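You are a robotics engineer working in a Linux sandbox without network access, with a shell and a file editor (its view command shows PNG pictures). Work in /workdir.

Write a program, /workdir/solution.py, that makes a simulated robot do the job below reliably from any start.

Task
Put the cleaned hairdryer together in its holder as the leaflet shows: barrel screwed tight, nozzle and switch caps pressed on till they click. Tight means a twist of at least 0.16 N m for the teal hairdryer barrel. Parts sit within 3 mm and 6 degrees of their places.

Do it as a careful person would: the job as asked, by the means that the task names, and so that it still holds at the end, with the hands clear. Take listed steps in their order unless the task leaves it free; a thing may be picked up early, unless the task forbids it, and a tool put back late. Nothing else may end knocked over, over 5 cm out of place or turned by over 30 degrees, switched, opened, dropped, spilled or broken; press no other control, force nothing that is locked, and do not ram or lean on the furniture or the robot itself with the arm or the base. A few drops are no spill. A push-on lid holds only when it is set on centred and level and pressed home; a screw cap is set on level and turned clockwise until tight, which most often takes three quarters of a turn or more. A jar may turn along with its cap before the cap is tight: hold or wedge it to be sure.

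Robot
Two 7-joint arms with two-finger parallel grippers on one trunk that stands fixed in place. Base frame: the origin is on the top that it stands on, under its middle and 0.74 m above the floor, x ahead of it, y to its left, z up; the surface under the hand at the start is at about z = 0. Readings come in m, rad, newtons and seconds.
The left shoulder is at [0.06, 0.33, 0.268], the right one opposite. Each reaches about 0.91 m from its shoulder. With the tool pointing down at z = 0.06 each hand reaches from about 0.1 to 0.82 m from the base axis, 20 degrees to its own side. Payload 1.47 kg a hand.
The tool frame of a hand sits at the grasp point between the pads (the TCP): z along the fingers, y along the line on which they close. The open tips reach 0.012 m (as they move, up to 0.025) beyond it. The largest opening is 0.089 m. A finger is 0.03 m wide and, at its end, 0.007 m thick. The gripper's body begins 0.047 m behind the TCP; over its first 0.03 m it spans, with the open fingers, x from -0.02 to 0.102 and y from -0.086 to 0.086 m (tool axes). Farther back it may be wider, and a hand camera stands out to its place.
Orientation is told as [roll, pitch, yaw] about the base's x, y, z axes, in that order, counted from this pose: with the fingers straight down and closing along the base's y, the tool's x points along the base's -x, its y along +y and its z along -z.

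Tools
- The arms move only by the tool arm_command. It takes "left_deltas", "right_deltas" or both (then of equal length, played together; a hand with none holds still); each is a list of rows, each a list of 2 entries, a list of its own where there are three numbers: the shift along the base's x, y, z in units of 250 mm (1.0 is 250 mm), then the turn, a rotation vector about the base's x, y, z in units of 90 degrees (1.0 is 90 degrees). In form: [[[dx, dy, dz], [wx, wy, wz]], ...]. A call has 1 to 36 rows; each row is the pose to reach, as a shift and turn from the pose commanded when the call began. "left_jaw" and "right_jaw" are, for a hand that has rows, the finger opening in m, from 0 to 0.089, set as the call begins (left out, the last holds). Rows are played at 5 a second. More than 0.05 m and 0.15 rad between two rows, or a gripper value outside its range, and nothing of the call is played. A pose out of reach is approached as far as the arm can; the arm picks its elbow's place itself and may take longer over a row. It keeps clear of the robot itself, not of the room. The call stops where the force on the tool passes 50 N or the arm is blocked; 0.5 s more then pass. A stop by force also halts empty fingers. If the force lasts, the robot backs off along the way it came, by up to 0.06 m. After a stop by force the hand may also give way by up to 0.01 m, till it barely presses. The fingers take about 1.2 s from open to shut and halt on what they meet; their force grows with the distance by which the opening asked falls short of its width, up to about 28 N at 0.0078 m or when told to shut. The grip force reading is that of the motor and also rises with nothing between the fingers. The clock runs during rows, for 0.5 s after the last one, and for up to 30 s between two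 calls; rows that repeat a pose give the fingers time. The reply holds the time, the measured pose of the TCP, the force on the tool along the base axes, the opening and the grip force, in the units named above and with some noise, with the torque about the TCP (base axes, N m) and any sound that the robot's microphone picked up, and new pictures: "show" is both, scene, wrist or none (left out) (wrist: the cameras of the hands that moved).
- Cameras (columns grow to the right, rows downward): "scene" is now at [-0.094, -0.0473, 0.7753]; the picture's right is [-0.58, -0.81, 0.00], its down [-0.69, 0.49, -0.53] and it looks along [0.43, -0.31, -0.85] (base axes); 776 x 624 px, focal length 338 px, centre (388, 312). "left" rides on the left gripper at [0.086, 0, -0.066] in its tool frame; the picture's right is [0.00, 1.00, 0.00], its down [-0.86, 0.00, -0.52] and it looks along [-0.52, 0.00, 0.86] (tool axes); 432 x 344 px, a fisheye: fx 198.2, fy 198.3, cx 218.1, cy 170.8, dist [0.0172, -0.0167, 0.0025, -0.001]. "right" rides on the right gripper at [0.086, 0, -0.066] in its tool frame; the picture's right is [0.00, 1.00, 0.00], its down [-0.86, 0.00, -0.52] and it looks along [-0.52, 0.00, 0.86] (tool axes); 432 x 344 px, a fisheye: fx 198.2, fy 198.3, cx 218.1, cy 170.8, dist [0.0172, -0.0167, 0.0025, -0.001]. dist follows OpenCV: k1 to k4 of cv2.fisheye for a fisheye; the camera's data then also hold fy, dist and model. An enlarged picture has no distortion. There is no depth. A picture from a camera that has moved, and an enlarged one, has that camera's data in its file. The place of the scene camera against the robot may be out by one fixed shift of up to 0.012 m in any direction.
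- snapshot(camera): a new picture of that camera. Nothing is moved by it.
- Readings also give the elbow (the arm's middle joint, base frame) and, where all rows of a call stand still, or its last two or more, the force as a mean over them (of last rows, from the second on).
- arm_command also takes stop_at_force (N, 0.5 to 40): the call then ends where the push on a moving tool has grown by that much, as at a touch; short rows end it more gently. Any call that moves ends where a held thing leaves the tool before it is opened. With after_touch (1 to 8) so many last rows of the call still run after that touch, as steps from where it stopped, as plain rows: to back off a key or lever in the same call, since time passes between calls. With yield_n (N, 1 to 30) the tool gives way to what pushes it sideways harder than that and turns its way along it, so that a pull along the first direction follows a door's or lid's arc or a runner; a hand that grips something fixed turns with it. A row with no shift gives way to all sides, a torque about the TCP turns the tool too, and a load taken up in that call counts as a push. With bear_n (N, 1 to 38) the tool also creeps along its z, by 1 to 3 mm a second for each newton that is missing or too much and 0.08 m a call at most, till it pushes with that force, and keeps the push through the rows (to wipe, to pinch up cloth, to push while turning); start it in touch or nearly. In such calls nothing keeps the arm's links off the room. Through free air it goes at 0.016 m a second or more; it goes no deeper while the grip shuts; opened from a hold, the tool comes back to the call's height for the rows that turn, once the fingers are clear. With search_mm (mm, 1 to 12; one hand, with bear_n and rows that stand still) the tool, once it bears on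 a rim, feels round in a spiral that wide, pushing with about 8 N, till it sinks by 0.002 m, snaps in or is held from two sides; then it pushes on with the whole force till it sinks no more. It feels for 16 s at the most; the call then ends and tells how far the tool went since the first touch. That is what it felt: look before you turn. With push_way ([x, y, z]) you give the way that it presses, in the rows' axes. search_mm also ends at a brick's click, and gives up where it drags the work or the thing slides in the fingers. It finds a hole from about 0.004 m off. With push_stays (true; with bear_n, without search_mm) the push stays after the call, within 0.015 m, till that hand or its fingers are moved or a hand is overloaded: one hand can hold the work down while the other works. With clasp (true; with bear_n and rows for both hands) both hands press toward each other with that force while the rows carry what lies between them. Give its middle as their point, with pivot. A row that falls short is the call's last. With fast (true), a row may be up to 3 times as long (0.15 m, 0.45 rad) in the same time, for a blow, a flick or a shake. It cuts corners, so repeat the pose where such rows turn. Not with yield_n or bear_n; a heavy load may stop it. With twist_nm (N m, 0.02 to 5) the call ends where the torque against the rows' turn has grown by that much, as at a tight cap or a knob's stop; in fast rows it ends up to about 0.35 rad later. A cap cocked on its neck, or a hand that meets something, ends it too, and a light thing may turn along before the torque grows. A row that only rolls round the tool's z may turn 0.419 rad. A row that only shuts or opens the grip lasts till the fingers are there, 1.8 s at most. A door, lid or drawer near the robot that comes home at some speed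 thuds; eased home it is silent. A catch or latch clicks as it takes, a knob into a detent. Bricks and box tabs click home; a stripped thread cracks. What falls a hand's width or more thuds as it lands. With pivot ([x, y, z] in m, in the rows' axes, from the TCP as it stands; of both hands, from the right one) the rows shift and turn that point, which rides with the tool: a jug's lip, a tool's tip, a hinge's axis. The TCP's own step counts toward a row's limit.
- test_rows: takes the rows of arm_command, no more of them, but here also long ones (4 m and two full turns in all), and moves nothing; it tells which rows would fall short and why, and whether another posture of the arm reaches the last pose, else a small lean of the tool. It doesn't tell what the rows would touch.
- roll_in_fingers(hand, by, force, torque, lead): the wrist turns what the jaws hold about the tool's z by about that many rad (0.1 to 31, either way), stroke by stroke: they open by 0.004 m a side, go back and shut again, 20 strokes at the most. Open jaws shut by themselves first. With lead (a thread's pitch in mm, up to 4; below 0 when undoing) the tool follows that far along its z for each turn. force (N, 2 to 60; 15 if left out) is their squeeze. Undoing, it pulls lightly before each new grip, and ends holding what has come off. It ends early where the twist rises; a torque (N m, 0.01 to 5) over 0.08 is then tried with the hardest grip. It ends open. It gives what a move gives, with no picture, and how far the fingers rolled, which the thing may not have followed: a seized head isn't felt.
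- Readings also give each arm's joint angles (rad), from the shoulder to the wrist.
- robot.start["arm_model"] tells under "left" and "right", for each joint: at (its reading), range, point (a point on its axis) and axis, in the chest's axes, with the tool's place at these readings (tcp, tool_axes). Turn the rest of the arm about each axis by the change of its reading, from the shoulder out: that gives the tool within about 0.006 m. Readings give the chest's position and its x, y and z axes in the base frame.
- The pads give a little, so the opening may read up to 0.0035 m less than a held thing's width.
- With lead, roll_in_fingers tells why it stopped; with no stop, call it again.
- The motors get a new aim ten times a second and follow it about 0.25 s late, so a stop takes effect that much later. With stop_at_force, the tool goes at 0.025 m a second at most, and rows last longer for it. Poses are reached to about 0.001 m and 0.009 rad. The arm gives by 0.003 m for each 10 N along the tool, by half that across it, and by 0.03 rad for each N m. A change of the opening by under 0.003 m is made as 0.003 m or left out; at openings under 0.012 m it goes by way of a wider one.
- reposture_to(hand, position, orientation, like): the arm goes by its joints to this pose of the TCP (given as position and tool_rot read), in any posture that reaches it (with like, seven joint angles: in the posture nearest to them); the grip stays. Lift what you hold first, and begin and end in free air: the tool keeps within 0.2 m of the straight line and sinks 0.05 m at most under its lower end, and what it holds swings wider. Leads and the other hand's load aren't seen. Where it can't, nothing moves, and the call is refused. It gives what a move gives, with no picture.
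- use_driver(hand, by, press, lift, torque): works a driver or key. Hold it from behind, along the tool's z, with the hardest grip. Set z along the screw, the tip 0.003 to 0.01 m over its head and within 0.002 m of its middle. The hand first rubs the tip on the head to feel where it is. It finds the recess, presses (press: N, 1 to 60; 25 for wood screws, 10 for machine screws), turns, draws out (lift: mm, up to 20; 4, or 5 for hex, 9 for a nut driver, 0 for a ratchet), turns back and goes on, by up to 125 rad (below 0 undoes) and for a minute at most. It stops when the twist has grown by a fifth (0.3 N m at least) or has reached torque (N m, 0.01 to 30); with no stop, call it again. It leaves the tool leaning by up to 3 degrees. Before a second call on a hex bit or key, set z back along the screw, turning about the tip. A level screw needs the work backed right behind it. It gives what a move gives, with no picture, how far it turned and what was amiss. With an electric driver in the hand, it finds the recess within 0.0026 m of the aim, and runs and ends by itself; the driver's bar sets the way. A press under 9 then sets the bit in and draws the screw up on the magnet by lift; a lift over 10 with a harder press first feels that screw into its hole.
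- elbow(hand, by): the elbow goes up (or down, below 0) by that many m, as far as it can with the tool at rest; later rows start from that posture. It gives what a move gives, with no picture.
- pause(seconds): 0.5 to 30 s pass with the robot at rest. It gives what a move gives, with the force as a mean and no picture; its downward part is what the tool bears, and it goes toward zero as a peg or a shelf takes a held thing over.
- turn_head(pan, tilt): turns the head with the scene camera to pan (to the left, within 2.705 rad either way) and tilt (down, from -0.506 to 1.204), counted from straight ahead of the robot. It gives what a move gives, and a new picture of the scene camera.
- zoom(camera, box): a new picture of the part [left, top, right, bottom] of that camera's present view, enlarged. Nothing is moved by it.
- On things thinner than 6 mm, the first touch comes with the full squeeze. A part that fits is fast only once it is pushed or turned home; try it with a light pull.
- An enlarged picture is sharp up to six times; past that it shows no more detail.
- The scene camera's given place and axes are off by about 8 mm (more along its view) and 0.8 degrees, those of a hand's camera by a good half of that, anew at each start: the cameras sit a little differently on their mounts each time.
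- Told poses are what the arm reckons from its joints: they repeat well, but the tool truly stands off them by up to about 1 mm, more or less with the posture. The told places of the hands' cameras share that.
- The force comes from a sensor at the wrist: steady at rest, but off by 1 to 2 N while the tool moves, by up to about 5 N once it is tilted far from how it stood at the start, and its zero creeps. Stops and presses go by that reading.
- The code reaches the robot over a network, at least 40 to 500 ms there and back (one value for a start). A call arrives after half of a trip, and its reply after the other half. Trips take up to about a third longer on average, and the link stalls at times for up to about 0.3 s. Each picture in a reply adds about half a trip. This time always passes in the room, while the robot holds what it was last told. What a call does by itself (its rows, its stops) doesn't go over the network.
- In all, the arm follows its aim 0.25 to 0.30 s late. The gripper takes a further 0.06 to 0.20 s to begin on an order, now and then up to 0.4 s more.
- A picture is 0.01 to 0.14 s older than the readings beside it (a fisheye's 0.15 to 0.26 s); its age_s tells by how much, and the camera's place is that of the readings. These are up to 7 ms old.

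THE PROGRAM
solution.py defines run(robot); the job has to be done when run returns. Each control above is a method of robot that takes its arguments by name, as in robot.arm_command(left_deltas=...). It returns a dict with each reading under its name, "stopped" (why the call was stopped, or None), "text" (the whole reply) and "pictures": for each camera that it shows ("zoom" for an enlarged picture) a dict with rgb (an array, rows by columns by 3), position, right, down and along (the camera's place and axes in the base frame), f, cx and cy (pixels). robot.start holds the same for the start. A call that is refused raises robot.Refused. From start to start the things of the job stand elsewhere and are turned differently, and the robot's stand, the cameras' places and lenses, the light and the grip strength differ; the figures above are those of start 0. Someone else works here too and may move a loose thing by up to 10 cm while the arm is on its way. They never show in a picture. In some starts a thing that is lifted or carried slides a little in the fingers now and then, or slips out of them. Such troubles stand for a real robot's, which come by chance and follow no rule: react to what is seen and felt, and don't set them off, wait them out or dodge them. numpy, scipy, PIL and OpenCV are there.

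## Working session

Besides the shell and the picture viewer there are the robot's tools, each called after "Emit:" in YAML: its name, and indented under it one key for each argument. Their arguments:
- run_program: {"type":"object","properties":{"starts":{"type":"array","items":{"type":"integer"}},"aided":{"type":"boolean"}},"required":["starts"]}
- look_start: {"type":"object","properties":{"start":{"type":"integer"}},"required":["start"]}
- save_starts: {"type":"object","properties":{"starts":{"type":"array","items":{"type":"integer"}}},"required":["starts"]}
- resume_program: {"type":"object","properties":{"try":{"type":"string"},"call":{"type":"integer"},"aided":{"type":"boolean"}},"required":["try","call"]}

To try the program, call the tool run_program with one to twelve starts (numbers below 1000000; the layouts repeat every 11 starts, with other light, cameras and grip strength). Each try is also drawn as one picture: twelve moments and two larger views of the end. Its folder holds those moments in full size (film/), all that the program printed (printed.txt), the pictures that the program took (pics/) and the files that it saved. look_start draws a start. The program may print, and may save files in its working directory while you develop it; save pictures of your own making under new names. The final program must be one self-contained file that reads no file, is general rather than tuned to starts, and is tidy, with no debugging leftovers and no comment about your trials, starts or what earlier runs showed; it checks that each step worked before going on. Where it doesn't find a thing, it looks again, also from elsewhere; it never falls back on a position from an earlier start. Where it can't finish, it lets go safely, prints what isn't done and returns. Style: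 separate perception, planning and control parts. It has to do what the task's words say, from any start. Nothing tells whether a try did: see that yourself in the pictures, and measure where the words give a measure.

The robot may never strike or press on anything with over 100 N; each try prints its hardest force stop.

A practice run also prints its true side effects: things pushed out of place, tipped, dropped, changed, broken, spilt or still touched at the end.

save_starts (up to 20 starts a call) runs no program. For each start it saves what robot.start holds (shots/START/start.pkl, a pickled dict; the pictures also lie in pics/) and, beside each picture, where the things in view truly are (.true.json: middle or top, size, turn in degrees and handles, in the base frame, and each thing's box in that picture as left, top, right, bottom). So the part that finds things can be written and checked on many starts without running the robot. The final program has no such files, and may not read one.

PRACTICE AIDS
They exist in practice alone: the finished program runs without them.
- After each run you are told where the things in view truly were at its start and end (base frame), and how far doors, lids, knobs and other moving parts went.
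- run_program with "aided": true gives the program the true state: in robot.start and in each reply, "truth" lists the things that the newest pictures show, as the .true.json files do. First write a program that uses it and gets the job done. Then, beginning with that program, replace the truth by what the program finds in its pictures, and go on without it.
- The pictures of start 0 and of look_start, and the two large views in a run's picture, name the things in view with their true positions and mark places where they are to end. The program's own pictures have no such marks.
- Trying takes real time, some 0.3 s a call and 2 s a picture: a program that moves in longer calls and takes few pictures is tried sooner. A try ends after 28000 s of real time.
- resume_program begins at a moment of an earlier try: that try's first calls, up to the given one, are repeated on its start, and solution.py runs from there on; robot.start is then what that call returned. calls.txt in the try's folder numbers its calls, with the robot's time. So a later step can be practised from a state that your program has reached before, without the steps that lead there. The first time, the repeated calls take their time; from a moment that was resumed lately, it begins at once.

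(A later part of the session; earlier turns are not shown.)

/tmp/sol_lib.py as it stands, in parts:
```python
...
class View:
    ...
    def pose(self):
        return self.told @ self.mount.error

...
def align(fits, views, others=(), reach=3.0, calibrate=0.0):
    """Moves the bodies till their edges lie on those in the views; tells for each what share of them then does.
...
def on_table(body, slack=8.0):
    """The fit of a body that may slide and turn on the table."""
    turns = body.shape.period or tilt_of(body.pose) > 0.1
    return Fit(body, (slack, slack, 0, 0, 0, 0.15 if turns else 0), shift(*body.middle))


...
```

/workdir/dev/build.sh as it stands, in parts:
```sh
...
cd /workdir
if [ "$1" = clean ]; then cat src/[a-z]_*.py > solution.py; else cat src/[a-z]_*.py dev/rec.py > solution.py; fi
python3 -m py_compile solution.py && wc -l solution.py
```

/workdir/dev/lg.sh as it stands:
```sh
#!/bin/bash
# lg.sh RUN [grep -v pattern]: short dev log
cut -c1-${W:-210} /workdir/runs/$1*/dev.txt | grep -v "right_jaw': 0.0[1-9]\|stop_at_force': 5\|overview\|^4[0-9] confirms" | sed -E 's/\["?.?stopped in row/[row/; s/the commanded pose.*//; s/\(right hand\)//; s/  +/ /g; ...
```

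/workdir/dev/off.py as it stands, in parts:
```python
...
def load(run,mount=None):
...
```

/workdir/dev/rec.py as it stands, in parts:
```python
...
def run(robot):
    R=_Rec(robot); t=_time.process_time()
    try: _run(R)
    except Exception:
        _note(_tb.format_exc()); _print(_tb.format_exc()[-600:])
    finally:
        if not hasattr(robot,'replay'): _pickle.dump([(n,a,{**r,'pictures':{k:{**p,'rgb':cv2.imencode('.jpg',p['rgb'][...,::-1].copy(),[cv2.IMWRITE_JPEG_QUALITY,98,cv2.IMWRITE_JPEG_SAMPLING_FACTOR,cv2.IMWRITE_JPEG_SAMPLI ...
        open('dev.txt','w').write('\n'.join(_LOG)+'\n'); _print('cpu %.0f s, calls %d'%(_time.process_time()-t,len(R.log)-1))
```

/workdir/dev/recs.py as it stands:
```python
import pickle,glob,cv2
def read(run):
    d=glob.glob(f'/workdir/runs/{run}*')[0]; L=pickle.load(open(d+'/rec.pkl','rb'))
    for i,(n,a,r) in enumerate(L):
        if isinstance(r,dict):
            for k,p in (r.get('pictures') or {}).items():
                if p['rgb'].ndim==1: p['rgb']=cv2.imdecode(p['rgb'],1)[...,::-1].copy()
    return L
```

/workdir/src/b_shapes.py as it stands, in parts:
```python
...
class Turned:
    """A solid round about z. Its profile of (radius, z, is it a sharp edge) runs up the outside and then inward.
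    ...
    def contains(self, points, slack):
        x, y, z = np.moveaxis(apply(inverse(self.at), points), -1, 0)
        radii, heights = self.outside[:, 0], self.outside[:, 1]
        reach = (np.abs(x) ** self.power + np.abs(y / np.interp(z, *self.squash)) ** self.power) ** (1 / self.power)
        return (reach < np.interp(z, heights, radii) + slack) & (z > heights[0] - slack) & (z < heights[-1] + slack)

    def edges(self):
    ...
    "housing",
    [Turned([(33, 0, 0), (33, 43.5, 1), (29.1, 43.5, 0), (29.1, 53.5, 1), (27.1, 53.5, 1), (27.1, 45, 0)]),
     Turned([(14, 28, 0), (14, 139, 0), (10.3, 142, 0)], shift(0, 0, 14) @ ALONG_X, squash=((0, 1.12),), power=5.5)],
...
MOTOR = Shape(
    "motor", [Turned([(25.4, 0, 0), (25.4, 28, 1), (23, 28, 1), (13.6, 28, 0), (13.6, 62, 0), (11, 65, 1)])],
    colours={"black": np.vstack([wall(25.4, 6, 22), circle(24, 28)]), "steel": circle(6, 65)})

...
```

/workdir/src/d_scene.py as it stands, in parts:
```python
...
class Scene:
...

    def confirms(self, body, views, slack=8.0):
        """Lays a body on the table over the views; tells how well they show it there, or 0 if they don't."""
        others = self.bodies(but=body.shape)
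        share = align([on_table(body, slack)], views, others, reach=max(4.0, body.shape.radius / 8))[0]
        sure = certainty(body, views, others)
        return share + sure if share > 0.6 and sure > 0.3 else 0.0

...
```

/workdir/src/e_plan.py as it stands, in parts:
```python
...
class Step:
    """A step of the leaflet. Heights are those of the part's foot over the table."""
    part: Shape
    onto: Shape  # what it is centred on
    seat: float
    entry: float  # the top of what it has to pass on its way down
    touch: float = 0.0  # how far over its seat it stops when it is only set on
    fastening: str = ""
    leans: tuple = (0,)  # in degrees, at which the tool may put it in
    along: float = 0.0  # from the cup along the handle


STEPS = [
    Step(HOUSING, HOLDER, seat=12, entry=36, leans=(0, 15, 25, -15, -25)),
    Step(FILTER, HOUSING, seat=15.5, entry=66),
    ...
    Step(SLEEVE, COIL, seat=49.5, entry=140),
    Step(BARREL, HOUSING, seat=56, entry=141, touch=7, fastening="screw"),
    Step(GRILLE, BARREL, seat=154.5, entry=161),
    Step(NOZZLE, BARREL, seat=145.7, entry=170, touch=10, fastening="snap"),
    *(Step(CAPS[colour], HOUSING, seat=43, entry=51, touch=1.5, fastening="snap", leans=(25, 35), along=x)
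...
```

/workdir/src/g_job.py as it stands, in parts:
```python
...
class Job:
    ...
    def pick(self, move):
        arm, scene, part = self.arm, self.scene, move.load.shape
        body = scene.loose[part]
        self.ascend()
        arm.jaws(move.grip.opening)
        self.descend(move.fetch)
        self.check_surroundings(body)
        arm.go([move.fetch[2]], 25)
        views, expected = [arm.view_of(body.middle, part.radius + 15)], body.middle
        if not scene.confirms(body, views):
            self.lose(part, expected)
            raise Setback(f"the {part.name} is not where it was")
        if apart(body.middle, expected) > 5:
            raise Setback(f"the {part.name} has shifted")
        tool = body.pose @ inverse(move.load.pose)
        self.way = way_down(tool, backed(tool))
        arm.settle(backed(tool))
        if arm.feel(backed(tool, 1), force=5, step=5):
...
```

```bash
cd /workdir && W=230 dev/lg.sh 018 | head -50
```

```text
39 confirms housing [ 183.42 -116.38 26.75] tilt 0 merit 1.59 c 0.70
39 mount [-0.93 -0.26 2.23] [ 6.2 -3.17 0.15]
39 NOT FOUND barrel
39 confirms filter [182.02 35.51 10.45] tilt 0 merit 1.96 c 0.99
39 confirms filter [441.55 -36.37 10.45] tilt 0 merit 1.10 c 0.40
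39 confirms motor [88.79 50.78 32.5 ] tilt 0 merit 1.71 c 0.79
39 confirms coil [427.76 94.54 33.85] tilt 0 merit 1.39 c 0.50
39 confirms sleeve [ 442.7 -235.46 45.5 ] tilt 0 merit 1.90 c 0.93
39 confirms grille [442.27 -36.94 7.7 ] tilt 0 merit 1.62 c 0.72
39 confirms nozzle [ 243.46 -400.42 31. ] tilt 0 merit 1.75 c 0.84
39 confirms red cap [272.94 102.02 6.9 ] tilt 0 merit 1.84 c 0.84
39 confirms red cap [583.57 -90.24 6.9 ] tilt 0 merit 1.08 c 0.41
39 confirms blue cap [319.3 152.93 6.9 ] tilt 0 merit 1.75 c 0.75
39 confirms blue cap [582.79 -55.25 6.9 ] tilt 0 merit 1.07 c 0.41
39 mount [-1.59 -1.39 2.18] [ 2.76 -1.75 0.41]
40 test: right hand would fall short: row 9, 10, 11, 12 (row 9: the arm would meet the robot's body; short by 0.026 m and 1.71 rad; another posture of the arm reaches the last pose)
41 test: right hand would fall short: row 10, 11, 12, 13 (row 10: the arm would meet the robot's body; short by 0.033 m and 1.92 rad; another posture of the arm reaches the last pose)
42 test: right hand would fall short: row 10, 11, 12, 13 (row 10: the arm would meet the robot's body; short by 0.035 m and 1.972 rad; another posture of the arm reaches the last pose)
44 PLAN housing ('[ 178. -176. 47.] h70 l15 tw13', '->', '[334. -90. 59.] h255 l15 tw-139', True) cpu 47
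55 cmd {'right_jaw': 0.0} [ 177.4 -175.7 46.9] F [-0.4, 0.2, 1.3] T [0.0, -0.04, 0.0] w 0.066 q7 -0.524 []
56 in hand housing share 0.86 at [ 61.01 -16.43 3.64] change [ 0.41 -0.66 -0.97] [-0.05 0.42 -0. ]
57 cmd {} [ 181.2 -162.6 98.6] F [-0.2, 0.1, 0.7] T [0.04, -0.05, 0.02] w 0.0068 q7 -0.546 [row 5 : the held thing left the tool; 
57 ## Setback: the arm did not get where it was sent (stopped in row 5 : the held thing left the tool; 
58 cmd {'right_jaw': 0.0} [ 181.1 -162.7 98.2] F [-0.5, 0.0, 0.6] T [0.04, -0.09, 0.03] w 0.0 q7 -0.548 []
67 confirms housing [ 183.02 -113.17 26.75] tilt 0 merit 1.63 c 0.72
69 PLAN housing ('[ 182. -120. 30.] h83 l-0 tw24', '->', '[ 335. -143. 42.] h-90 l0 tw-124', True) cpu 50
74 confirms housing [ 181.95 -113.48 26.75] tilt 0 merit 1.72 c 0.84
80 cmd {'right_jaw': 0.0} [ 181.6 -119.4 31.5] F [0.5, 0.3, 0.0] T [-0.02, 0.04, 0.01] w 0.032 q7 -0.803 []
81 in hand housing share 0.69 at [ 5.44 -0.28 3.13] change [-0.5 -0.24 -1.61] [-0.02 3.56 0. ]
83 cmd {} [ 182. -119.9 206.1] F [0.1, 0.4, 0.2] T [-0.04, 0.02, 0.01] w 0.0 q7 -0.789 [row 4 : the held thing left the tool; 
83 ## Setback: the arm did not get where it was sent (stopped in row 4 : the held thing left the tool; 
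84 cmd {'right_jaw': 0.0} [ 182. -120.1 205.7] F [0.4, 0.2, 0.3] T [-0.03, 0.05, 0.01] w 0.0 q7 -0.789 []
92 confirms housing [ 191.06 -124.51 26.75] tilt 0 merit 1.66 c 0.74
94 PLAN housing ('[ 191. -131. 30.] h267 l-0 tw-150', '->', '[ 335. -143. 42.] h90 l0 tw56', True) cpu 54
99 confirms housing [ 192.79 -125.99 26.75] tilt 0 merit 1.93 c 0.95
107 cmd {'right_jaw': 0.0} [ 192.5 -132.1 30.1] F [0.6, 0.2, -0.2] T [0.04, 0.04, 0.0] w 0.032 q7 2.227 []
108 in hand housing share 0.61 at [-6.66 -0.42 2.19] change [-0.5 -0.43 -1.17] [-0.04 -0.11 -0. ]
113 in hand housing share 0.75 at [-6.87 -0.7 1.84] change [-0.21 -0.27 -0.35] [-0.02 0.82 -0. ]
113 ## The housing has slid by 1.8 mm in the fingers.
117 cmd {'stop_at_force': 6} [ 335.3 -143.3 42.2] F [-0.2, -0.2, -1.5] T [0.04, -0.04, 0.01] w 0.032 q7 -0.927 [row 14 : TOUCH; 
129 ## The housing sits 0.6 mm and 0.3 degrees off its place. 0.9280661251956801 [ 0.85 -2.71 0.08] [ 0.62 -2.79 0. ]
129 mount [ 0.21 -1.75 2.86] [-0.79 -2.79 5.82]
131 PLAN filter ('[182. 35. 35.] h75 l-0 tw7', '->', '[ 301. -555. 35.] h-45 l-0 tw-2', False) cpu 62
136 confirms filter [184.11 34.3 10.45] tilt 0 merit 1.99 c 1.01
142 cmd {'right_jaw': 0.0} [184.5 33.8 35.3] F [-0.2, 0.0, -0.3] T [0.01, -0.05, 0.02] w 0.0128 q7 -0.12 []
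143 in hand filter share 0.84 at [ 0.52 -0.04 24.62] change [ 0.2 -0.04 -0.24] [ 0. 0.28 -0. ]
148 in hand filter share 0.45 at [ 0.58 -0.12 26.52] change [ 0.06 -0.07 1.9 ] [ 0.01 5.26 -0. ]
148 ## Setback: the filter no longer sits in the fingers as it did.
149 cmd {'right_jaw': 0.0} [ 301.3 -554.8 75.1] F [0.2, 0.2, -0.2] T [-0.01, 0.0, 0.02] w 0.0128 q7 0.684 []
154 in hand filter share 0.41 at [ 0.36 -0.1 26.63] change [-0.16 -0.05 2.02] [ 0.02 5.62 -0. ]
```

```bash
cd /workdir && python3 - <<'E'
import re
def sub(f,a,b):
    s=open(f).read(); assert s.count(a)==1,(f,a,s.count(a)); open(f,'w').write(s.replace(a,b))
B='src/b_shapes.py'
sub(B,'''    "motor", [Turned([(25.4, 0, 0), (25.4, 28, 1), (23, 28, 1), (13.6, 28, 0), (13.6, 62, 0), (11, 65, 1)])],
''','''    "motor", [Turned([(25.5, 0, 0), (25.5, 28.4, 1), (22.45, 28.4, 1), (13.7, 28.4, 0), (13.7, 41.7, 1), (13.7, 45.6, 1),
                      (13.7, 60.4, 0), (11.55, 64.7, 1)])],
''')
sub(B,'''        return (reach < np.interp(z, heights, radii) + slack) & (z > heights[0] - slack) & (z < heights[-1] + slack)
''','''        bore, floor, _ = self.profile[-1]
        hollow = (reach < bore - slack) & (z > floor + slack) & (floor < heights[-1])
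        within = (reach < np.interp(z, heights, radii) + slack) & (z > heights[0] - slack) & (z < heights[-1] + slack)
        return within & ~hollow
''')
sub(B,'(27.1, 53.5, 1), (27.1, 45, 0)]','(27.1, 53.5, 1), (27.1, 3.5, 0)]')
D='src/d_scene.py'
sub(D,'def confirms(self, body, views, slack=8.0):','def confirms(self, body, views, least=0.6):')
sub(D,'align([on_table(body, slack)], views, others, reach=max','align([on_table(body)], views, others, reach=max')
sub(D,'if share > 0.6 and sure > 0.3 else','if share > least and sure > 0.3 else')
sub('src/g_job.py','if not scene.confirms(body, views):','if not scene.confirms(body, views, least=0.4):')
P='src/e_plan.py'
sub(P,'leans: tuple = (0,)  #','leans: tuple = (0, 15, 25, -15, -25)  #')
sub(P,'seat=12, entry=36, leans=(0, 15, 25, -15, -25))','seat=12, entry=36)')
sub(P,'touch=7, fastening="screw")','touch=7, fastening="screw", leans=(0,))')
sub(P,'touch=10, fastening="snap")','touch=10, fastening="snap", leans=(0,))')
R='dev/rec.py'
s=open(R).read()
i=s.index("        if not hasattr(robot,'replay')"); j=s.index("\n",i)
s=s[:i]+"        if not hasattr(robot,'replay'): _pickle.dump([(n,a,{**r,'pictures':{k:{**p,'rgb':None} for k,p in (r.get('pictures') or {}).items()}} if isinstance(r,dict) else r) for n,a,r in R.log],open('rec.pkl','wb'))"+s[j:]
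open(R,'w').write(s)
open('dev/recs.py','w').write('''import pickle,glob,cv2,os
def read(run):
    d=glob.glob(f'/workdir/runs/{run}*')[0]; L=pickle.load(open(d+'/rec.pkl','rb'))
    F=sorted(glob.glob(d+'/pics/*.png'),key=lambda f:int(os.path.basename(f).split('_')[0])); first=[f for f in F if os.path.basename(f).startswith('000')]; F=iter(F[len(first):])
    for i,(n,a,r) in enumerate(L):
        if isinstance(r,dict):
            for k,p in (r.get('pictures') or {}).items():
                if p['rgb'] is None:
                    f=next(F) if i else d+'/pics/000_%s.png'%k
                    p['rgb']=cv2.imread(f)[...,::-1].copy()
                elif p['rgb'].ndim==1: p['rgb']=cv2.imdecode(p['rgb'],1)[...,::-1].copy()
    return L
''')
E
cat > dev/ed.py <<'E'
import glob
def sub(f,a,b):
    f=glob.glob(f'/workdir/src/{f}_*.py')[0] if len(f)==1 else f
    s=open(f).read(); assert s.count(a)==1,(f,a[:70],s.count(a)); open(f,'w').write(s.replace(a,b))
def between(f,a,z,b):
    "replaces from the start of a up to (not including) z"
    f=glob.glob(f'/workdir/src/{f}_*.py')[0] if len(f)==1 else f
    s=open(f).read(); assert s.count(a)==1,(f,a[:70],s.count(a)); i=s.index(a); j=s.index(z,i+1) if z else len(s); open(f,'w').write(s[:i]+b+s[j:])
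E
dev/build.sh
```

```text
1629 solution.py
```

Emit:
run_program:
  starts: [23]
  aided: true

```text
start 23: the program ran to its end; ended at 1008 s after 669 calls; force stops 0; side effects: none; picture: runs/021_start23/film.png
truly, at the start (base frame, m): teal hairdryer housing middle [0.184, -0.118, 0.027], turned 84.0 degrees; white lint filter middle [0.183, 0.034, 0.011], turned 46.0 degrees; hairdryer fan motor middle [0.09, 0.05, 0.033], turned -105.0 degrees; copper heater coil middle [0.428, 0.091, 0.034], turned -71.0 degrees; beige mica sleeve middle [0.442, -0.237, 0.046], turned -10.0 degrees; steel front grille middle [0.442, -0.04, 0.008], turned 113.0 degrees; teal hairdryer barrel middle [0.36, -0.339, 0.028], turned 168.0 degrees; black hairdryer nozzle middle [0.242, -0.401, 0.031], turned -59.0 degrees; red switch cap middle [0.274, 0.1, 0.007], turned -94.0 degrees; blue switch cap middle [0.321, 0.15, 0.007], turned 134.0 degrees; leaflet middle [0.586, -0.097, 0.133], turned -90.0 degrees; empty tissue box middle [0.71, -0.1, 0.441], turned 94.0 degrees; pink gift box lid flap middle [0.315, 0.223, 0.002], turned to 0.0 degrees (shut 90.0, open 0.0); pink gift box left lid wing middle [0.421, 0.321, 0.002], turned to 0.0 degrees (shut 90.0, open 0.0); pink gift box lid middle [0.315, 0.324, 0.002], turned to 0.0 degrees (shut 90.0, open 0.0)
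truly, at the end (base frame, m): teal hairdryer housing middle [0.335, -0.15, 0.039], turned -91.0 degrees; white lint filter middle [0.335, -0.089, 0.026], turned 26.0 degrees; copper heater coil middle [0.337, -0.089, 0.106], turned -169.0 degrees; beige mica sleeve middle [0.337, -0.089, 0.095], turned 31.0 degrees; steel front grille middle [0.336, -0.089, 0.162], turned 99.0 degrees; teal hairdryer barrel middle [0.336, -0.089, 0.109], turned 21.0 degrees; black hairdryer nozzle middle [0.336, -0.089, 0.177], turned -89.0 degrees; red switch cap middle [0.274, 0.1, 0.007], turned -94.0 degrees; blue switch cap middle [0.321, 0.15, 0.007], turned 134.0 degrees; pink gift box right side middle [0.199, 0.542, 0.002], turned to 0.0 degrees (shut 90.0, open 0.0); pink gift box right front ear middle [0.199, 0.654, 0.002], turned to -0.0 degrees (shut 90.0, open 0.0); pink gift box right back ear middle [0.199, 0.431, 0.002], turned to 0.0 degrees (shut 90.0, open 0.0); pink gift box middle [0.315, 0.542, 0.002], turned -180.0 degrees; pink gift box front wall middle [0.315, 0.653, 0.002], turned to -0.0 degrees (shut 90.0, open 0.0); pink gift box back wall middle [0.315, 0.43, 0.002], turned to -0.0 degrees (shut 90.0, open 0.0); pink gift box right lid wing middle [0.209, 0.321, 0.002], turned to 0.0 degrees (shut 90.0, open 0.0)
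truly, parts that move: pink gift box lid flap turns from 90 (shut) to 0 (open) degrees: 0 at the start, 0 to 0 on the way, 0 at the end; pink gift box left lid wing turns from 90 (shut) to 0 (open) degrees: 0 at the start, 0 to 0 on the way, 0 at the end; pink gift box lid turns from 90 (shut) to 0 (open) degrees: 0 at the start, 0 to 0 on the way, 0 at the end; pink gift box right back ear turns from 90 (shut) to 0 (open) degrees: 0 at the start, 0 to 0 on the way, 0 at the end; pink gift box front wall turns from 90 (shut) to 0 (open) degrees: -0 at the start, -0 to -0 on the way, -0 at the end; pink gift box back wall turns from 90 (shut) to 0 (open) degrees: -0 at the start, -0 to -0 on the way, -0 at the end; pink gift box right lid wing turns from 90 (shut) to 0 (open) degrees: 0 at the start, 0 to 0 on the way, 0 at the end; pink gift box left side turns from 90 (shut) to 0 (open) degrees: 0 at the start, 0 to 0 on the way, 0 at the end
The housing has slid by 3.1 mm in the fingers.
The coil has slid by 1.5 mm in the fingers.
The sleeve has caught 38.8 mm too high.
The barrel has slid by 1.6 mm in the fingers.
Setback: the fingers closed to 0 mm, not on the grille.
Setback: the arm did not get where it was sent (out of reach).
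Stopped: the nozzle is nowhere to be seen. Not done: nozzle, red cap, blue cap.
cpu 67 s, calls 669
```

```bash
cd /workdir && ls runs/021*; W=220 dev/lg.sh 021 | grep -v "^6[0-9][0-9] NOT" | head -150
```

```text
calls.txt
dev.txt
film
film.png
pics
printed.txt
solution.py
49 mount [0.23 4.02 3.28] [-7.21 -2.31 -3.71]
49 mount [0.11 4.12 3.13] [-6.9 -2.05 -3.87]
52 PLAN housing ('[ 183. -123. 30.] h84 l-0 tw25', '->', '[ 336. -145. 42.] h-90 l0 tw-124', True) cpu 36
57 confirms housing [ 184.8 -117.66 26.75] tilt 0 merit 1.56 c 0.80
63 cmd {'right_jaw': 0.0} [ 184.3 -124.4 30.7] F [0.2, 0.2, -0.2] T [0.0, 0.03, 0.0] w 0.032 q7 -0.824 []
64 in hand housing share 0.79 at [7.07 0.24 3.71] change [ 0.15 0.1 -0.2 ] [ 0.02 -0.38 -0. ]
69 in hand housing share 0.78 at [7.8 0.1 2.54] change [ 0.74 -0.14 -1.17] [-0.01 1.07 0. ]
69 ## The housing has slid by 3.1 mm in the fingers.
73 cmd {'stop_at_force': 6} [ 335.7 -143.4 44.1] F [0.2, 0.2, -1.5] T [-0.03, 0.02, 0.01] w 0.032 q7 1.398 [row 12 : TOUCH; 
84 ## The housing sits 0.4 mm and 0.1 degrees off its place. 0.7973841982178367 [-0.3 0.39 -0.1 ] [-0.39 0.45 0. ]
84 mount [0.32 3.79 3.33] [-8. -1.68 -3.73]
87 PLAN filter ('[183. 35. 35.] h75 l-0 tw7', '->', '[335. -89. 51.] h46 l-0 tw4', True) cpu 41
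92 confirms filter [183.77 34.55 10.45] tilt 0 merit 1.98 c 1.01
100 cmd {'right_jaw': 0.0} [183.6 35.3 35. ] F [0.1, -0.1, 0.0] T [0.01, 0.02, 0.0] w 0.0128 q7 -0.787 []
101 in hand filter share 0.80 at [-1.21 0.45 24.82] change [-0.5 0.45 0.27] [-0.05 -0.65 0. ]
106 in hand filter share 0.75 at [-0.39 0.37 24.13] change [ 0.82 -0.08 -0.69] [-0. -0.24 0. ]
109 cmd {'stop_at_force': 6} [335.8 -88.6 50.9] F [0.0, 0.0, 0.4] T [-0.02, 0.04, -0.01] w 0.0128 q7 -0.454 [row 24 : TOUCH; 
116 ## The filter sits 1.3 mm and 0.2 degrees off its place. 0.8934310379026588 [0.37 0.34 1.19] [ 0.46 -0.39 0. ]
119 PLAN motor ('[92. 53. 74.] h45 l15 tw-23', '->', '[337. -87. 94.] h46 l15 tw4', True) cpu 42
124 confirms motor [90.57 50.16 32.35] tilt 0 merit 1.65 c 0.75
132 cmd {'right_jaw': 0.0} [92.2 52.1 74.4] F [0.4, -0.3, 0.1] T [0.0, 0.09, -0.02] w 0.0268 q7 -0.075 []
133 in hand motor share 0.89 at [ 8.67 0.22 41.07] change [ 0.14 0.22 -0.18] [ 0. -0.03 -0. ]
138 in hand motor share 0.86 at [ 8.93 0.47 40.69] change [ 0.26 0.25 -0.38] [-0.02 -0.04 0. ]
142 cmd {'stop_at_force': 6} [337.9 -87.2 95.1] F [0.0, -0.3, 0.9] T [0.04, 0.02, 0.0] w 0.0268 q7 0.136 [row 23 : TOUCH; 
149 ## The motor sits 2.2 mm and 0.2 degrees off its place. 0.6790763360648593 [ 1.88 -0.17 1.34] [ 1.76 -0.57 0. ]
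152 PLAN coil ('[429. 93. 60.] h162 l-0 tw113', '->', '[337. -90. 132.] h46 l0 tw5', True) cpu 44
157 confirms coil [428.76 91.7 33.85] tilt 0 merit 1.15 c 0.47
165 cmd {'right_jaw': 0.0} [428.9 92.3 59.5] F [0.2, 0.2, 0.2] T [-0.02, 0.01, 0.0] w 0.036 q7 -1.655 []
166 in hand coil share 0.71 at [ 0.89 0.24 23.99] change [ 1.1 0.23 -1.67] [-0.02 -1.48 -0. ]
171 in hand coil share 0.73 at [ 0.47 0.25 24.22] change [-0.42 0.02 0.23] [0.03 1.63 0. ]
171 ## The coil has slid by 1.5 mm in the fingers.
175 cmd {'stop_at_force': 6} [338.8 -88.2 131.8] F [-0.2, -0.3, 0.5] T [0.01, 0.04, 0.0] w 0.036 q7 -0.407 [row 10 : TOUCH; 
182 ## The coil sits 1.4 mm and 0.2 degrees off its place. 0.6744989501556177 [0.76 0.85 0.77] [0.96 0.69 0. ]
185 PLAN sleeve ('[ 443. -237. 80.] h0 l-0 tw-14', '->', '[338. -89. 130.] h46 l-0 tw5', True) cpu 45
190 confirms sleeve [ 442.44 -237.19 45.5 ] tilt 0 merit 1.51 c 0.68
198 cmd {'right_jaw': 0.0} [ 442.1 -237.3 80.6] F [0.4, 0.3, 0.3] T [-0.03, 0.04, 0.0] w 0.0412 q7 0.255 []
199 in hand sleeve share 0.80 at [ 0.14 0.24 35.46] change [-0.38 0.21 0.36] [-0.04 0.24 -0. ]
204 in hand sleeve share 0.89 at [ 0.53 0.75 34.8 ] change [ 0.39 0.51 -0.67] [-0.03 0.06 -0. ]
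206 cmd {'stop_at_force': 6} [338.9 -89.6 168.9] F [0.5, 0.3, -0.4] T [-0.04, 0.08, 0.0] w 0.0412 q7 -0.436 [row 25 : TOUCH; 
206 ## The sleeve has caught 38.8 mm too high.
207 cmd {'bear_n': 8, 'search_mm': 3, 'push_way': [0, 0, -1]} [340.8 -89.2 130.4] F [-4.3, 2.2, 6.6] T [0.08, 0.29, 0.03] w 0.0412 q7 -0.374 ['the right tool went since the first touch: [0.0021, -0.0003, 0.0001]']
214 ## The sleeve sits 1.6 mm and 0.3 degrees off its place. 0.7790922782844477 [ 1.54 -0.87 0.3 ] [ 1.36 -0.91 0. ]
217 PLAN barrel ('[ 363. -328. 36.] h258 l-35 tw-125', '->', '[ 372. -446. 63.] h-90 l61 tw-43', False) cpu 46
222 confirms barrel [ 360.58 -338.91 28.61] tilt 96 merit 1.42 c 0.75
230 cmd {'right_jaw': 0.0} [ 362.7 -327.9 35.4] F [0.5, 0.4, 0.4] T [0.04, 0.06, -0.04] w 0.0533 q7 1.58 []
231 in hand barrel share 0.67 at [ 5.84 0.16 11.93] change [ 0.33 0.12 -0.2 ] [ 0. -1.05 0. ]
236 in hand barrel share 0.69 at [ 6.22 -0.07 11.8 ] change [ 0.37 -0.23 -0.12] [0.01 1.16 0. ]
236 ## The barrel has slid by 1.6 mm in the fingers.
240 cmd {'stop_at_force': 4} [ 372.5 -445.5 63.2] F [0.7, 0.5, -0.5] T [-0.06, -0.03, 0.11] w 0.0533 q7 0.44 [row 7 : TOUCH; 
246 test: right hand would fall short: row 5, 6 (row 5: the arm would meet the robot's body; short by 0.011 m and 0.593 rad; another posture of the arm reaches the last pose)
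247 test: right hand would fall short: row 9 (row 9: the arm would meet the robot's body; short by 0.104 m and 0.0 rad; another posture of the arm reaches the last pose)
248 test: right hand would fall short: row 5, 6, 7, 8, 9 (row 5: the arm would meet the robot's body; short by 0.015 m and 0.785 rad; another posture of the arm reaches the last pose)
249 test: right hand would fall short: row 5, 6, 7, 8, 9 (row 5: the arm would meet the robot's body; short by 0.018 m and 0.977 rad; another posture of the arm reaches the last pose)
250 test: right hand would fall short: row 5, 6, 7, 8, 9 (row 5: the arm would meet the robot's body; short by 0.021 m and 1.169 rad; another posture of the arm reaches the last pose)
251 test: right hand would fall short: row 6, 7, 8, 9 (row 6: the arm would meet the robot's body; short by 0.016 m and 0.908 rad; another posture of the arm reaches the last pose)
252 test: right hand would fall short: row 6, 7, 8, 9 (row 6: the arm would meet the robot's body; short by 0.021 m and 1.169 rad; another posture of the arm reaches the last pose)
253 test: right hand would fall short: row 6, 7, 8, 9 (row 6: the arm would meet the robot's body; short by 0.025 m and 1.431 rad; another posture of the arm reaches the last pose)
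255 test: right hand would fall short: row 5, 6 (row 5: the arm would meet the robot's body; short by 0.011 m and 0.593 rad; another posture of the arm reaches the last pose)
256 test: right hand would fall short: row 9 (row 9: the arm would meet the robot's body; short by 0.104 m and 0.0 rad; another posture of the arm reaches the last pose)
257 test: right hand would fall short: row 5, 6, 7, 8, 9 (row 5: the arm would meet the robot's body; short by 0.015 m and 0.785 rad; another posture of the arm reaches the last pose)
258 test: right hand would fall short: row 5, 6, 7, 8, 9 (row 5: the arm would meet the robot's body; short by 0.018 m and 0.977 rad; another posture of the arm reaches the last pose)
259 test: right hand would fall short: row 5, 6, 7, 8, 9 (row 5: the arm would meet the robot's body; short by 0.021 m and 1.169 rad; another posture of the arm reaches the last pose)
260 test: right hand would fall short: row 6, 7, 8, 9 (row 6: the arm would meet the robot's body; short by 0.016 m and 0.908 rad; another posture of the arm reaches the last pose)
261 test: right hand would fall short: row 6, 7, 8, 9 (row 6: the arm would meet the robot's body; short by 0.021 m and 1.169 rad; another posture of the arm reaches the last pose)
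262 test: right hand would fall short: row 6, 7, 8, 9 (row 6: the arm would meet the robot's body; short by 0.025 m and 1.431 rad; another posture of the arm reaches the last pose)
264 test: right hand would fall short: row 5, 6 (row 5: the arm would meet the robot's body; short by 0.011 m and 0.593 rad; another posture of the arm reaches the last pose)
265 test: right hand would fall short: row 9 (row 9: the arm would meet the robot's body; short by 0.104 m and 0.0 rad; another posture of the arm reaches the last pose)
266 test: right hand would fall short: row 5, 6, 7, 8, 9 (row 5: the arm would meet the robot's body; short by 0.015 m and 0.785 rad; another posture of the arm reaches the last pose)
267 test: right hand would fall short: row 5, 6, 7, 8, 9 (row 5: the arm would meet the robot's body; short by 0.018 m and 0.977 rad; another posture of the arm reaches the last pose)
268 test: right hand would fall short: row 5, 6, 7, 8, 9 (row 5: the arm would meet the robot's body; short by 0.021 m and 1.169 rad; another posture of the arm reaches the last pose)
269 test: right hand would fall short: row 6, 7, 8, 9 (row 6: the arm would meet the robot's body; short by 0.016 m and 0.908 rad; another posture of the arm reaches the last pose)
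270 test: right hand would fall short: row 6, 7, 8, 9 (row 6: the arm would meet the robot's body; short by 0.021 m and 1.169 rad; another posture of the arm reaches the last pose)
271 test: right hand would fall short: row 6, 7, 8, 9 (row 6: the arm would meet the robot's body; short by 0.025 m and 1.431 rad; another posture of the arm reaches the last pose)
273 test: right hand would fall short: row 5, 6 (row 5: the arm would meet the robot's body; short by 0.011 m and 0.593 rad; another posture of the arm reaches the last pose)
274 test: right hand would fall short: row 9 (row 9: the arm would meet the robot's body; short by 0.104 m and 0.0 rad; another posture of the arm reaches the last pose)
275 test: right hand would fall short: row 5, 6, 7, 8, 9 (row 5: the arm would meet the robot's body; short by 0.015 m and 0.785 rad; another posture of the arm reaches the last pose)
276 test: right hand would fall short: row 5, 6, 7, 8, 9 (row 5: the arm would meet the robot's body; short by 0.018 m and 0.977 rad; another posture of the arm reaches the last pose)
277 test: right hand would fall short: row 5, 6, 7, 8, 9 (row 5: the arm would meet the robot's body; short by 0.021 m and 1.169 rad; another posture of the arm reaches the last pose)
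278 test: right hand would fall short: row 6, 7, 8, 9 (row 6: the arm would meet the robot's body; short by 0.016 m and 0.908 rad; another posture of the arm reaches the last pose)
279 test: right hand would fall short: row 6, 7, 8, 9 (row 6: the arm would meet the robot's body; short by 0.021 m and 1.169 rad; another posture of the arm reaches the last pose)
280 test: right hand would fall short: row 6, 7, 8, 9 (row 6: the arm would meet the robot's body; short by 0.025 m and 1.431 rad; another posture of the arm reaches the last pose)
282 test: right hand would fall short: row 5, 6 (row 5: the arm would meet the robot's body; short by 0.011 m and 0.593 rad; another posture of the arm reaches the last pose)
283 test: right hand would fall short: row 9 (row 9: the arm would meet the robot's body; short by 0.104 m and 0.0 rad; another posture of the arm reaches the last pose)
284 test: right hand would fall short: row 5, 6, 7, 8, 9 (row 5: the arm would meet the robot's body; short by 0.015 m and 0.785 rad; another posture of the arm reaches the last pose)
285 test: right hand would fall short: row 5, 6, 7, 8, 9 (row 5: the arm would meet the robot's body; short by 0.018 m and 0.977 rad; another posture of the arm reaches the last pose)
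286 test: right hand would fall short: row 5, 6, 7, 8, 9 (row 5: the arm would meet the robot's body; short by 0.021 m and 1.169 rad; another posture of the arm reaches the last pose)
287 test: right hand would fall short: row 6, 7, 8, 9 (row 6: the arm would meet the robot's body; short by 0.016 m and 0.908 rad; another posture of the arm reaches the last pose)
288 test: right hand would fall short: row 6, 7, 8, 9 (row 6: the arm would meet the robot's body; short by 0.021 m and 1.169 rad; another posture of the arm reaches the last pose)
289 test: right hand would fall short: row 6, 7, 8, 9 (row 6: the arm would meet the robot's body; short by 0.025 m and 1.431 rad; another posture of the arm reaches the last pose)
291 test: right hand would fall short: row 5, 6 (row 5: the arm would meet the robot's body; short by 0.011 m and 0.593 rad; another posture of the arm reaches the last pose)
292 test: right hand would fall short: row 9 (row 9: the arm would meet the robot's body; short by 0.104 m and 0.0 rad; another posture of the arm reaches the last pose)
293 test: right hand would fall short: row 5, 6, 7, 8, 9 (row 5: the arm would meet the robot's body; short by 0.015 m and 0.785 rad; another posture of the arm reaches the last pose)
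294 test: right hand would fall short: row 5, 6, 7, 8, 9 (row 5: the arm would meet the robot's body; short by 0.018 m and 0.977 rad; another posture of the arm reaches the last pose)
295 test: right hand would fall short: row 5, 6, 7, 8, 9 (row 5: the arm would meet the robot's body; short by 0.021 m and 1.169 rad; another posture of the arm reaches the last pose)
296 test: right hand would fall short: row 6, 7, 8, 9 (row 6: the arm would meet the robot's body; short by 0.016 m and 0.908 rad; another posture of the arm reaches the last pose)
297 test: right hand would fall short: row 6, 7, 8, 9 (row 6: the arm would meet the robot's body; short by 0.021 m and 1.169 rad; another posture of the arm reaches the last pose)
298 test: right hand would fall short: row 6, 7, 8, 9 (row 6: the arm would meet the robot's body; short by 0.025 m and 1.431 rad; another posture of the arm reaches the last pose)
300 test: right hand would fall short: row 5, 6 (row 5: the arm would meet the robot's body; short by 0.011 m and 0.593 rad; another posture of the arm reaches the last pose)
301 test: right hand would fall short: row 9 (row 9: the arm would meet the robot's body; short by 0.104 m and 0.0 rad; another posture of the arm reaches the last pose)
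302 test: right hand would fall short: row 5, 6, 7, 8, 9 (row 5: the arm would meet the robot's body; short by 0.015 m and 0.785 rad; another posture of the arm reaches the last pose)
303 test: right hand would fall short: row 5, 6, 7, 8, 9 (row 5: the arm would meet the robot's body; short by 0.018 m and 0.977 rad; another posture of the arm reaches the last pose)
304 test: right hand would fall short: row 5, 6, 7, 8, 9 (row 5: the arm would meet the robot's body; short by 0.021 m and 1.169 rad; another posture of the arm reaches the last pose)
305 test: right hand would fall short: row 6, 7, 8, 9 (row 6: the arm would meet the robot's body; short by 0.016 m and 0.908 rad; another posture of the arm reaches the last pose)
306 test: right hand would fall short: row 6, 7, 8, 9 (row 6: the arm would meet the robot's body; short by 0.021 m and 1.169 rad; another posture of the arm reaches the last pose)
307 test: right hand would fall short: row 6, 7, 8, 9 (row 6: the arm would meet the robot's body; short by 0.025 m and 1.431 rad; another posture of the arm reaches the last pose)
309 test: right hand would fall short: row 5, 6 (row 5: the arm would meet the robot's body; short by 0.011 m and 0.593 rad; another posture of the arm reaches the last pose)
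310 test: right hand would fall short: row 9 (row 9: the arm would meet the robot's body; short by 0.104 m and 0.0 rad; another posture of the arm reaches the last pose)
311 test: right hand would fall short: row 5, 6, 7, 8, 9 (row 5: the arm would meet the robot's body; short by 0.015 m and 0.785 rad; another posture of the arm reaches the last pose)
312 test: right hand would fall short: row 5, 6, 7, 8, 9 (row 5: the arm would meet the robot's body; short by 0.018 m and 0.977 rad; another posture of the arm reaches the last pose)
313 test: right hand would fall short: row 5, 6, 7, 8, 9 (row 5: the arm would meet the robot's body; short by 0.021 m and 1.169 rad; another posture of the arm reaches the last pose)
314 test: right hand would fall short: row 6, 7, 8, 9 (row 6: the arm would meet the robot's body; short by 0.016 m and 0.908 rad; another posture of the arm reaches the last pose)
315 test: right hand would fall short: row 6, 7, 8, 9 (row 6: the arm would meet the robot's body; short by 0.021 m and 1.169 rad; another posture of the arm reaches the last pose)
316 test: right hand would fall short: row 6, 7, 8, 9 (row 6: the arm would meet the robot's body; short by 0.025 m and 1.431 rad; another posture of the arm reaches the last pose)
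318 test: right hand would fall short: row 5, 6 (row 5: the arm would meet the robot's body; short by 0.011 m and 0.593 rad; another posture of the arm reaches the last pose)
319 test: right hand would fall short: row 9 (row 9: the arm would meet the robot's body; short by 0.104 m and 0.0 rad; another posture of the arm reaches the last pose)
320 test: right hand would fall short: row 5, 6, 7, 8, 9 (row 5: the arm would meet the robot's body; short by 0.015 m and 0.785 rad; another posture of the arm reaches the last pose)
321 test: right hand would fall short: row 5, 6, 7, 8, 9 (row 5: the arm would meet the robot's body; short by 0.018 m and 0.977 rad; another posture of the arm reaches the last pose)
322 test: right hand would fall short: row 5, 6, 7, 8, 9 (row 5: the arm would meet the robot's body; short by 0.021 m and 1.169 rad; another posture of the arm reaches the last pose)
323 test: right hand would fall short: row 6, 7, 8, 9 (row 6: the arm would meet the robot's body; short by 0.016 m and 0.908 rad; another posture of the arm reaches the last pose)
324 test: right hand would fall short: row 6, 7, 8, 9 (row 6: the arm would meet the robot's body; short by 0.021 m and 1.169 rad; another posture of the arm reaches the last pose)
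325 test: right hand would fall short: row 6, 7, 8, 9 (row 6: the arm would meet the robot's body; short by 0.025 m and 1.431 rad; another posture of the arm reaches the last pose)
327 test: right hand would fall short: row 5, 6 (row 5: the arm would meet the robot's body; short by 0.011 m and 0.593 rad; another posture of the arm reaches the last pose)
328 test: right hand would fall short: row 9 (row 9: the arm would meet the robot's body; short by 0.104 m and 0.0 rad; another posture of the arm reaches the last pose)
329 test: right hand would fall short: row 5, 6, 7, 8, 9 (row 5: the arm would meet the robot's body; short by 0.015 m and 0.785 rad; another posture of the arm reaches the last pose)
330 test: right hand would fall short: row 5, 6, 7, 8, 9 (row 5: the arm would meet the robot's body; short by 0.018 m and 0.977 rad; another posture of the arm reaches the last pose)
331 test: right hand would fall short: row 5, 6, 7, 8, 9 (row 5: the arm would meet the robot's body; short by 0.021 m and 1.169 rad; another posture of the arm reaches the last pose)
332 test: right hand would fall short: row 6, 7, 8, 9 (row 6: the arm would meet the robot's body; short by 0.016 m and 0.908 rad; another posture of the arm reaches the last pose)
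333 test: right hand would fall short: row 6, 7, 8, 9 (row 6: the arm would meet the robot's body; short by 0.021 m and 1.169 rad; another posture of the arm reaches the last pose)
334 test: right hand would fall short: row 6, 7, 8, 9 (row 6: the arm would meet the robot's body; short by 0.025 m and 1.431 rad; another posture of the arm reaches the last pose)
336 test: right hand would fall short: row 5, 6 (row 5: the arm would meet the robot's body; short by 0.011 m and 0.593 rad; another posture of the arm reaches the last pose)
337 test: right hand would fall short: row 9 (row 9: the arm would meet the robot's body; short by 0.104 m and 0.0 rad; another posture of the arm reaches the last pose)
338 test: right hand would fall short: row 5, 6, 7, 8, 9 (row 5: the arm would meet the robot's body; short by 0.015 m and 0.785 rad; another posture of the arm reaches the last pose)
339 test: right hand would fall short: row 5, 6, 7, 8, 9 (row 5: the arm would meet the robot's body; short by 0.018 m and 0.977 rad; another posture of the arm reaches the last pose)
340 test: right hand would fall short: row 5, 6, 7, 8, 9 (row 5: the arm would meet the robot's body; short by 0.021 m and 1.169 rad; another posture of the arm reaches the last pose)
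341 test: right hand would fall short: row 6, 7, 8, 9 (row 6: the arm would meet the robot's body; short by 0.016 m and 0.908 rad; another posture of the arm reaches the last pose)
342 test: right hand would fall short: row 6, 7, 8, 9 (row 6: the arm would meet the robot's body; short by 0.021 m and 1.169 rad; another posture of the arm reaches the last pose)
343 test: right hand would fall short: row 6, 7, 8, 9 (row 6: the arm would meet the robot's body; short by 0.025 m and 1.431 rad; another posture of the arm reaches the last pose)
345 test: right hand would fall short: row 5, 6 (row 5: the arm would meet the robot's body; short by 0.011 m and 0.593 rad; another posture of the arm reaches the last pose)
346 test: right hand would fall short: row 9 (row 9: the arm would meet the robot's body; short by 0.104 m and 0.0 rad; another posture of the arm reaches the last pose)
347 test: right hand would fall short: row 5, 6, 7, 8, 9 (row 5: the arm would meet the robot's body; short by 0.015 m and 0.785 rad; another posture of the arm reaches the last pose)
348 test: right hand would fall short: row 5, 6, 7, 8, 9 (row 5: the arm would meet the robot's body; short by 0.018 m and 0.977 rad; another posture of the arm reaches the last pose)
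349 test: right hand would fall short: row 5, 6, 7, 8, 9 (row 5: the arm would meet the robot's body; short by 0.021 m and 1.169 rad; another posture of the arm reaches the last pose)
350 test: right hand would fall short: row 6, 7, 8, 9 (row 6: the arm would meet the robot's body; short by 0.016 m and 0.908 rad; another posture of the arm reaches the last pose)
351 test: right hand would fall short: row 6, 7, 8, 9 (row 6: the arm would meet the robot's body; short by 0.021 m and 1.169 rad; another posture of the arm reaches the last pose)
352 test: right hand would fall short: row 6, 7, 8, 9 (row 6: the arm would meet the robot's body; short by 0.025 m and 1.431 rad; another posture of the arm reaches the last pose)
354 test: right hand would fall short: row 5, 6 (row 5: the arm would meet the robot's body; short by 0.011 m and 0.593 rad; another posture of the arm reaches the last pose)
355 test: right hand would fall short: row 9 (row 9: the arm would meet the robot's body; short by 0.104 m and 0.0 rad; another posture of the arm reaches the last pose)
356 test: right hand would fall short: row 5, 6, 7, 8, 9 (row 5: the arm would meet the robot's body; short by 0.015 m and 0.785 rad; another posture of the arm reaches the last pose)
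357 test: right hand would fall short: row 5, 6, 7, 8, 9 (row 5: the arm would meet the robot's body; short by 0.018 m and 0.977 rad; another posture of the arm reaches the last pose)
358 test: right hand would fall short: row 5, 6, 7, 8, 9 (row 5: the arm would meet the robot's body; short by 0.021 m and 1.169 rad; another posture of the arm reaches the last pose)
```

```bash
cd /workdir && cat > dev/lg.sh <<'E'
#!/bin/bash
# lg.sh RUN [from call] [to call] [grep -v pattern]: short dev log; failed test_rows are only counted
awk -v a=${2:-0} -v b=${3:-99999} '($1+0>=a && $1+0<=b) || $1 !~ /^[0-9]+$/' /workdir/runs/$1*/dev.txt | awk '/^[0-9]+ test:/{n++;next} n{print "   ("n" failed tests)";n=0} {print}' | grep -v "right_jaw': 0.0[1-9]\|stop_at_force': 5\|overview\|^4[0-9] confirms" | sed -E "s/\[\"?.?stopped in row/[row/; s/the commanded pose.*//; s/\(right hand\)//; s/  +/ /g; s/the force on the tool changed by as much as was asked/TOUCH/; s/'//g; s/, push_way: \[0, 0, -1\]//; s/\[ /[/g; s/ \]/]/g; s/,//g" | cut -c1-${W:-190} | grep -v "${4:-XXXX}" | head -${N:-70}
E
dev/lg.sh 021 358 999
```

```text
 (54 failed tests)
419 PLAN barrel ([373. -438. 85.] h-15 l-0 tw4 -> [372. -437. 85.] h-15 l-0 tw4 False) cpu 51
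424 confirms barrel [372.75 -436.94 52.35] tilt 0 merit 1.45 c 0.66
429 cmd {right_jaw: 0.0} [372.6 -436.7 85.1] F [-0.1 0.0 0.4] T [-0.02 0.01 0.0] w 0.052 q7 -0.211 []
430 in hand barrel share 0.86 at [0.85 0.32 32.18] change [0.66 0.34 -0.57] [0.02 0.67 0.]
435 in hand barrel share 0.85 at [1.1 -0.02 32.24] change [0.25 -0.34 0.05] [-0.02 0.07 0.]
439 cmd {stop_at_force: 4} [371.4 -437.1 85.] F [0.1 0.0 0.7] T [0.02 0.05 0.0] w 0.052 q7 -0.211 [row 7 : TOUCH; 
445 PLAN barrel ([372. -437. 85.] h-15 l-0 tw4 -> [335. -89. 141.] h181 l0 tw139 True) cpu 52
450 confirms barrel [371.53 -437.75 52.35] tilt 0 merit 1.44 c 0.66
456 cmd {right_jaw: 0.0} [371.4 -437.8 85.] F [0.5 0.2 0.7] T [0.02 0.07 0.0] w 0.052 q7 -0.201 []
457 in hand barrel share 0.87 at [0.88 0.11 32.27] change [0.9 0.13 -0.38] [0. 0.67 -0.]
462 in hand barrel share 0.91 at [0.85 0.33 32.32] change [-0.03 0.22 0.05] [0.03 0.07 -0.]
465 cmd {stop_at_force: 6} [336.2 -89.6 147.3] F [0.5 -0.5 0.3] T [0.08 -0.04 -0.01] w 0.052 q7 -2.539 [row 36 : TOUCH; 
466 cmd {bear_n: 4 twist_nm: 0.1} [335. -88.7 145.7] F [-1.6 -0.5 3.7] T [0.07 0.28 0.04] w 0.052 q7 2.316 []
473 cmd {right_jaw: 0.0} [335.5 -88.7 145.6] F [0.3 0.3 0.7] T [-0.03 0.04 0.01] w 0.052 q7 -2.244 []
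474 cmd {bear_n: 4 twist_nm: 0.1} [335.6 -89.5 144.1] F [1.8 -0.3 3.9] T [0.0 0.02 0.04] w 0.052 q7 2.395 []
481 cmd {right_jaw: 0.0} [335.2 -88.7 142.9] F [0.1 0.3 0.5] T [-0.01 0.03 0.01] w 0.0517 q7 -2.37 []
482 cmd {bear_n: 4 twist_nm: 0.1} [335.3 -90.1 141.7] F [0.4 0.9 4.4] T [-0.02 0.1 0.03] w 0.0517 q7 2.353 []
489 cmd {right_jaw: 0.0} [335. -89.7 140.2] F [0.6 0.2 0.3] T [0.01 0.05 0.01] w 0.0517 q7 -2.36 []
490 cmd {bear_n: 4 twist_nm: 0.1} [335.2 -88.8 139.3] F [-0.3 0.4 0.4] T [-0.01 0.06 -0.16] w 0.0517 q7 0.965 [row 26 : the torque grew by the amount asked; 
494 cmd {right_jaw: 0.0} [335.2 -89.3 139.1] F [-0.1 0.1 0.3] T [-0.01 -0.01 0.0] w 0.0508 q7 -2.56 []
500 ## The barrel is tight at 0.28 N m.
507 ## The barrel sits 1.1 mm and 0.3 degrees off its place. 0.7235737803194354 [0.77 0.67 0.26] [1. 0.3 0.]
510 PLAN grille ([443. -39. 31.] h165 l-0 tw128 -> [336. -89. 186.] h46 l-0 tw4 True) cpu 54
515 confirms grille [442.99 -38.91 7.7] tilt 0 merit 1.71 c 0.73
522 cmd {right_jaw: 0.0} [442.9 -39. 31.1] F [0.5 0.0 0.0] T [0.0 0.08 0.0] w 0.0 q7 -2.218 []
523 ## Setback: the fingers closed to 0 mm not on the grille.
531 confirms grille [389.8 19.46 7.7] tilt 0 merit 1.63 c 0.77
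531 confirms grille [389.81 19.46 7.7] tilt 0 merit 1.62 c 0.77
531 confirms grille [389.8 19.46 7.7] tilt 0 merit 1.62 c 0.77
531 confirms grille [386. 13.98 7.7] tilt 0 merit 1.31 c 0.68
533 PLAN grille ([390. 19. 31.] h60 l-0 tw13 -> [336. -89. 186.] h46 l-0 tw4 True) cpu 56
538 confirms grille [390.19 18.94 7.7] tilt 0 merit 1.62 c 0.70
544 cmd {right_jaw: 0.0} [390.4 18.9 31.3] F [0.4 0.1 0.3] T [0.01 0.06 0.0] w 0.0436 q7 -0.002 []
545 in hand grille share 0.88 at [-0.5 0.46 23.33] change [-0.51 0.46 -0.27] [-0.02 0.03 0.]
550 in hand grille share 0.83 at [-0.52 0.6 22.92] change [-0.02 0.14 -0.41] [-0. -0.11 0.]
552 cmd {stop_at_force: 6} [337.2 -89. 185.6] F [-0.2 -0.2 0.5] T [0.0 0.03 -0.01] w 0.0436 q7 -0.251 [row 7 : TOUCH; 
559 ## The grille sits 0.9 mm and 0.5 degrees off its place. 0.6734224304976598 [0.73 -0.32 0.28] [0.72 -0.62 0.]
562 PLAN nozzle ([244. -401. 31.] h-14 l-0 tw7 -> [336. -89. 176.] h-44 l-0 tw-86 True) cpu 57
567 confirms nozzle [243.25 -401.18 31.] tilt 0 merit 1.42 c 0.72
574 cmd {right_jaw: 0.0} [243.1 -401. 30.8] F [0.4 -0.3 0.4] T [0.03 0.08 0.0] w 0.0517 q7 0.358 []
575 in hand nozzle share 0.80 at [-0.46 0.03 -0.1] change [-0.56 0.1 0.11] [0.04 0.3 -0.]
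580 in hand nozzle share 0.73 at [-0.46 -0.21 -0.42] change [-0.01 -0.24 -0.32] [-0.01 -0.11 -0.]
584 cmd {stop_at_force: 6} [336.2 -89. 185.6] F [0.3 -0.3 -0.4] T [0.0 0.09 0.01] w 0.0517 q7 1.438 [row 10 : TOUCH; 
585 cmd {bear_n: 10} [337. -88.5 182.7] F [-3.3 -2.9 10.0] T [-0.12 0.21 -0.01] w 0.0517 q7 1.438 []
586 cmd {bear_n: 16} [337.3 -88.5 181.9] F [-3.8 -4.2 15.6] T [-0.12 0.24 0.01] w 0.0517 q7 1.438 []
587 cmd {bear_n: 22} [337.7 -88. 181.] F [-5.5 -5.8 21.6] T [-0.2 0.28 0.01] w 0.0517 q7 1.44 []
588 cmd {bear_n: 28} [337.6 -88.1 177.1] F [-7.6 -6.4 27.1] T [-0.28 0.46 0.02] w 0.0517 q7 1.438 [heard: snap]
588 ## The nozzle has clicked home.
590 ## Setback: the arm did not get where it was sent (out of reach).
630 NOT FOUND nozzle
668 NOT FOUND nozzle
668 ## Stopped: the nozzle is nowhere to be seen. Not done: nozzle red cap blue cap.
```

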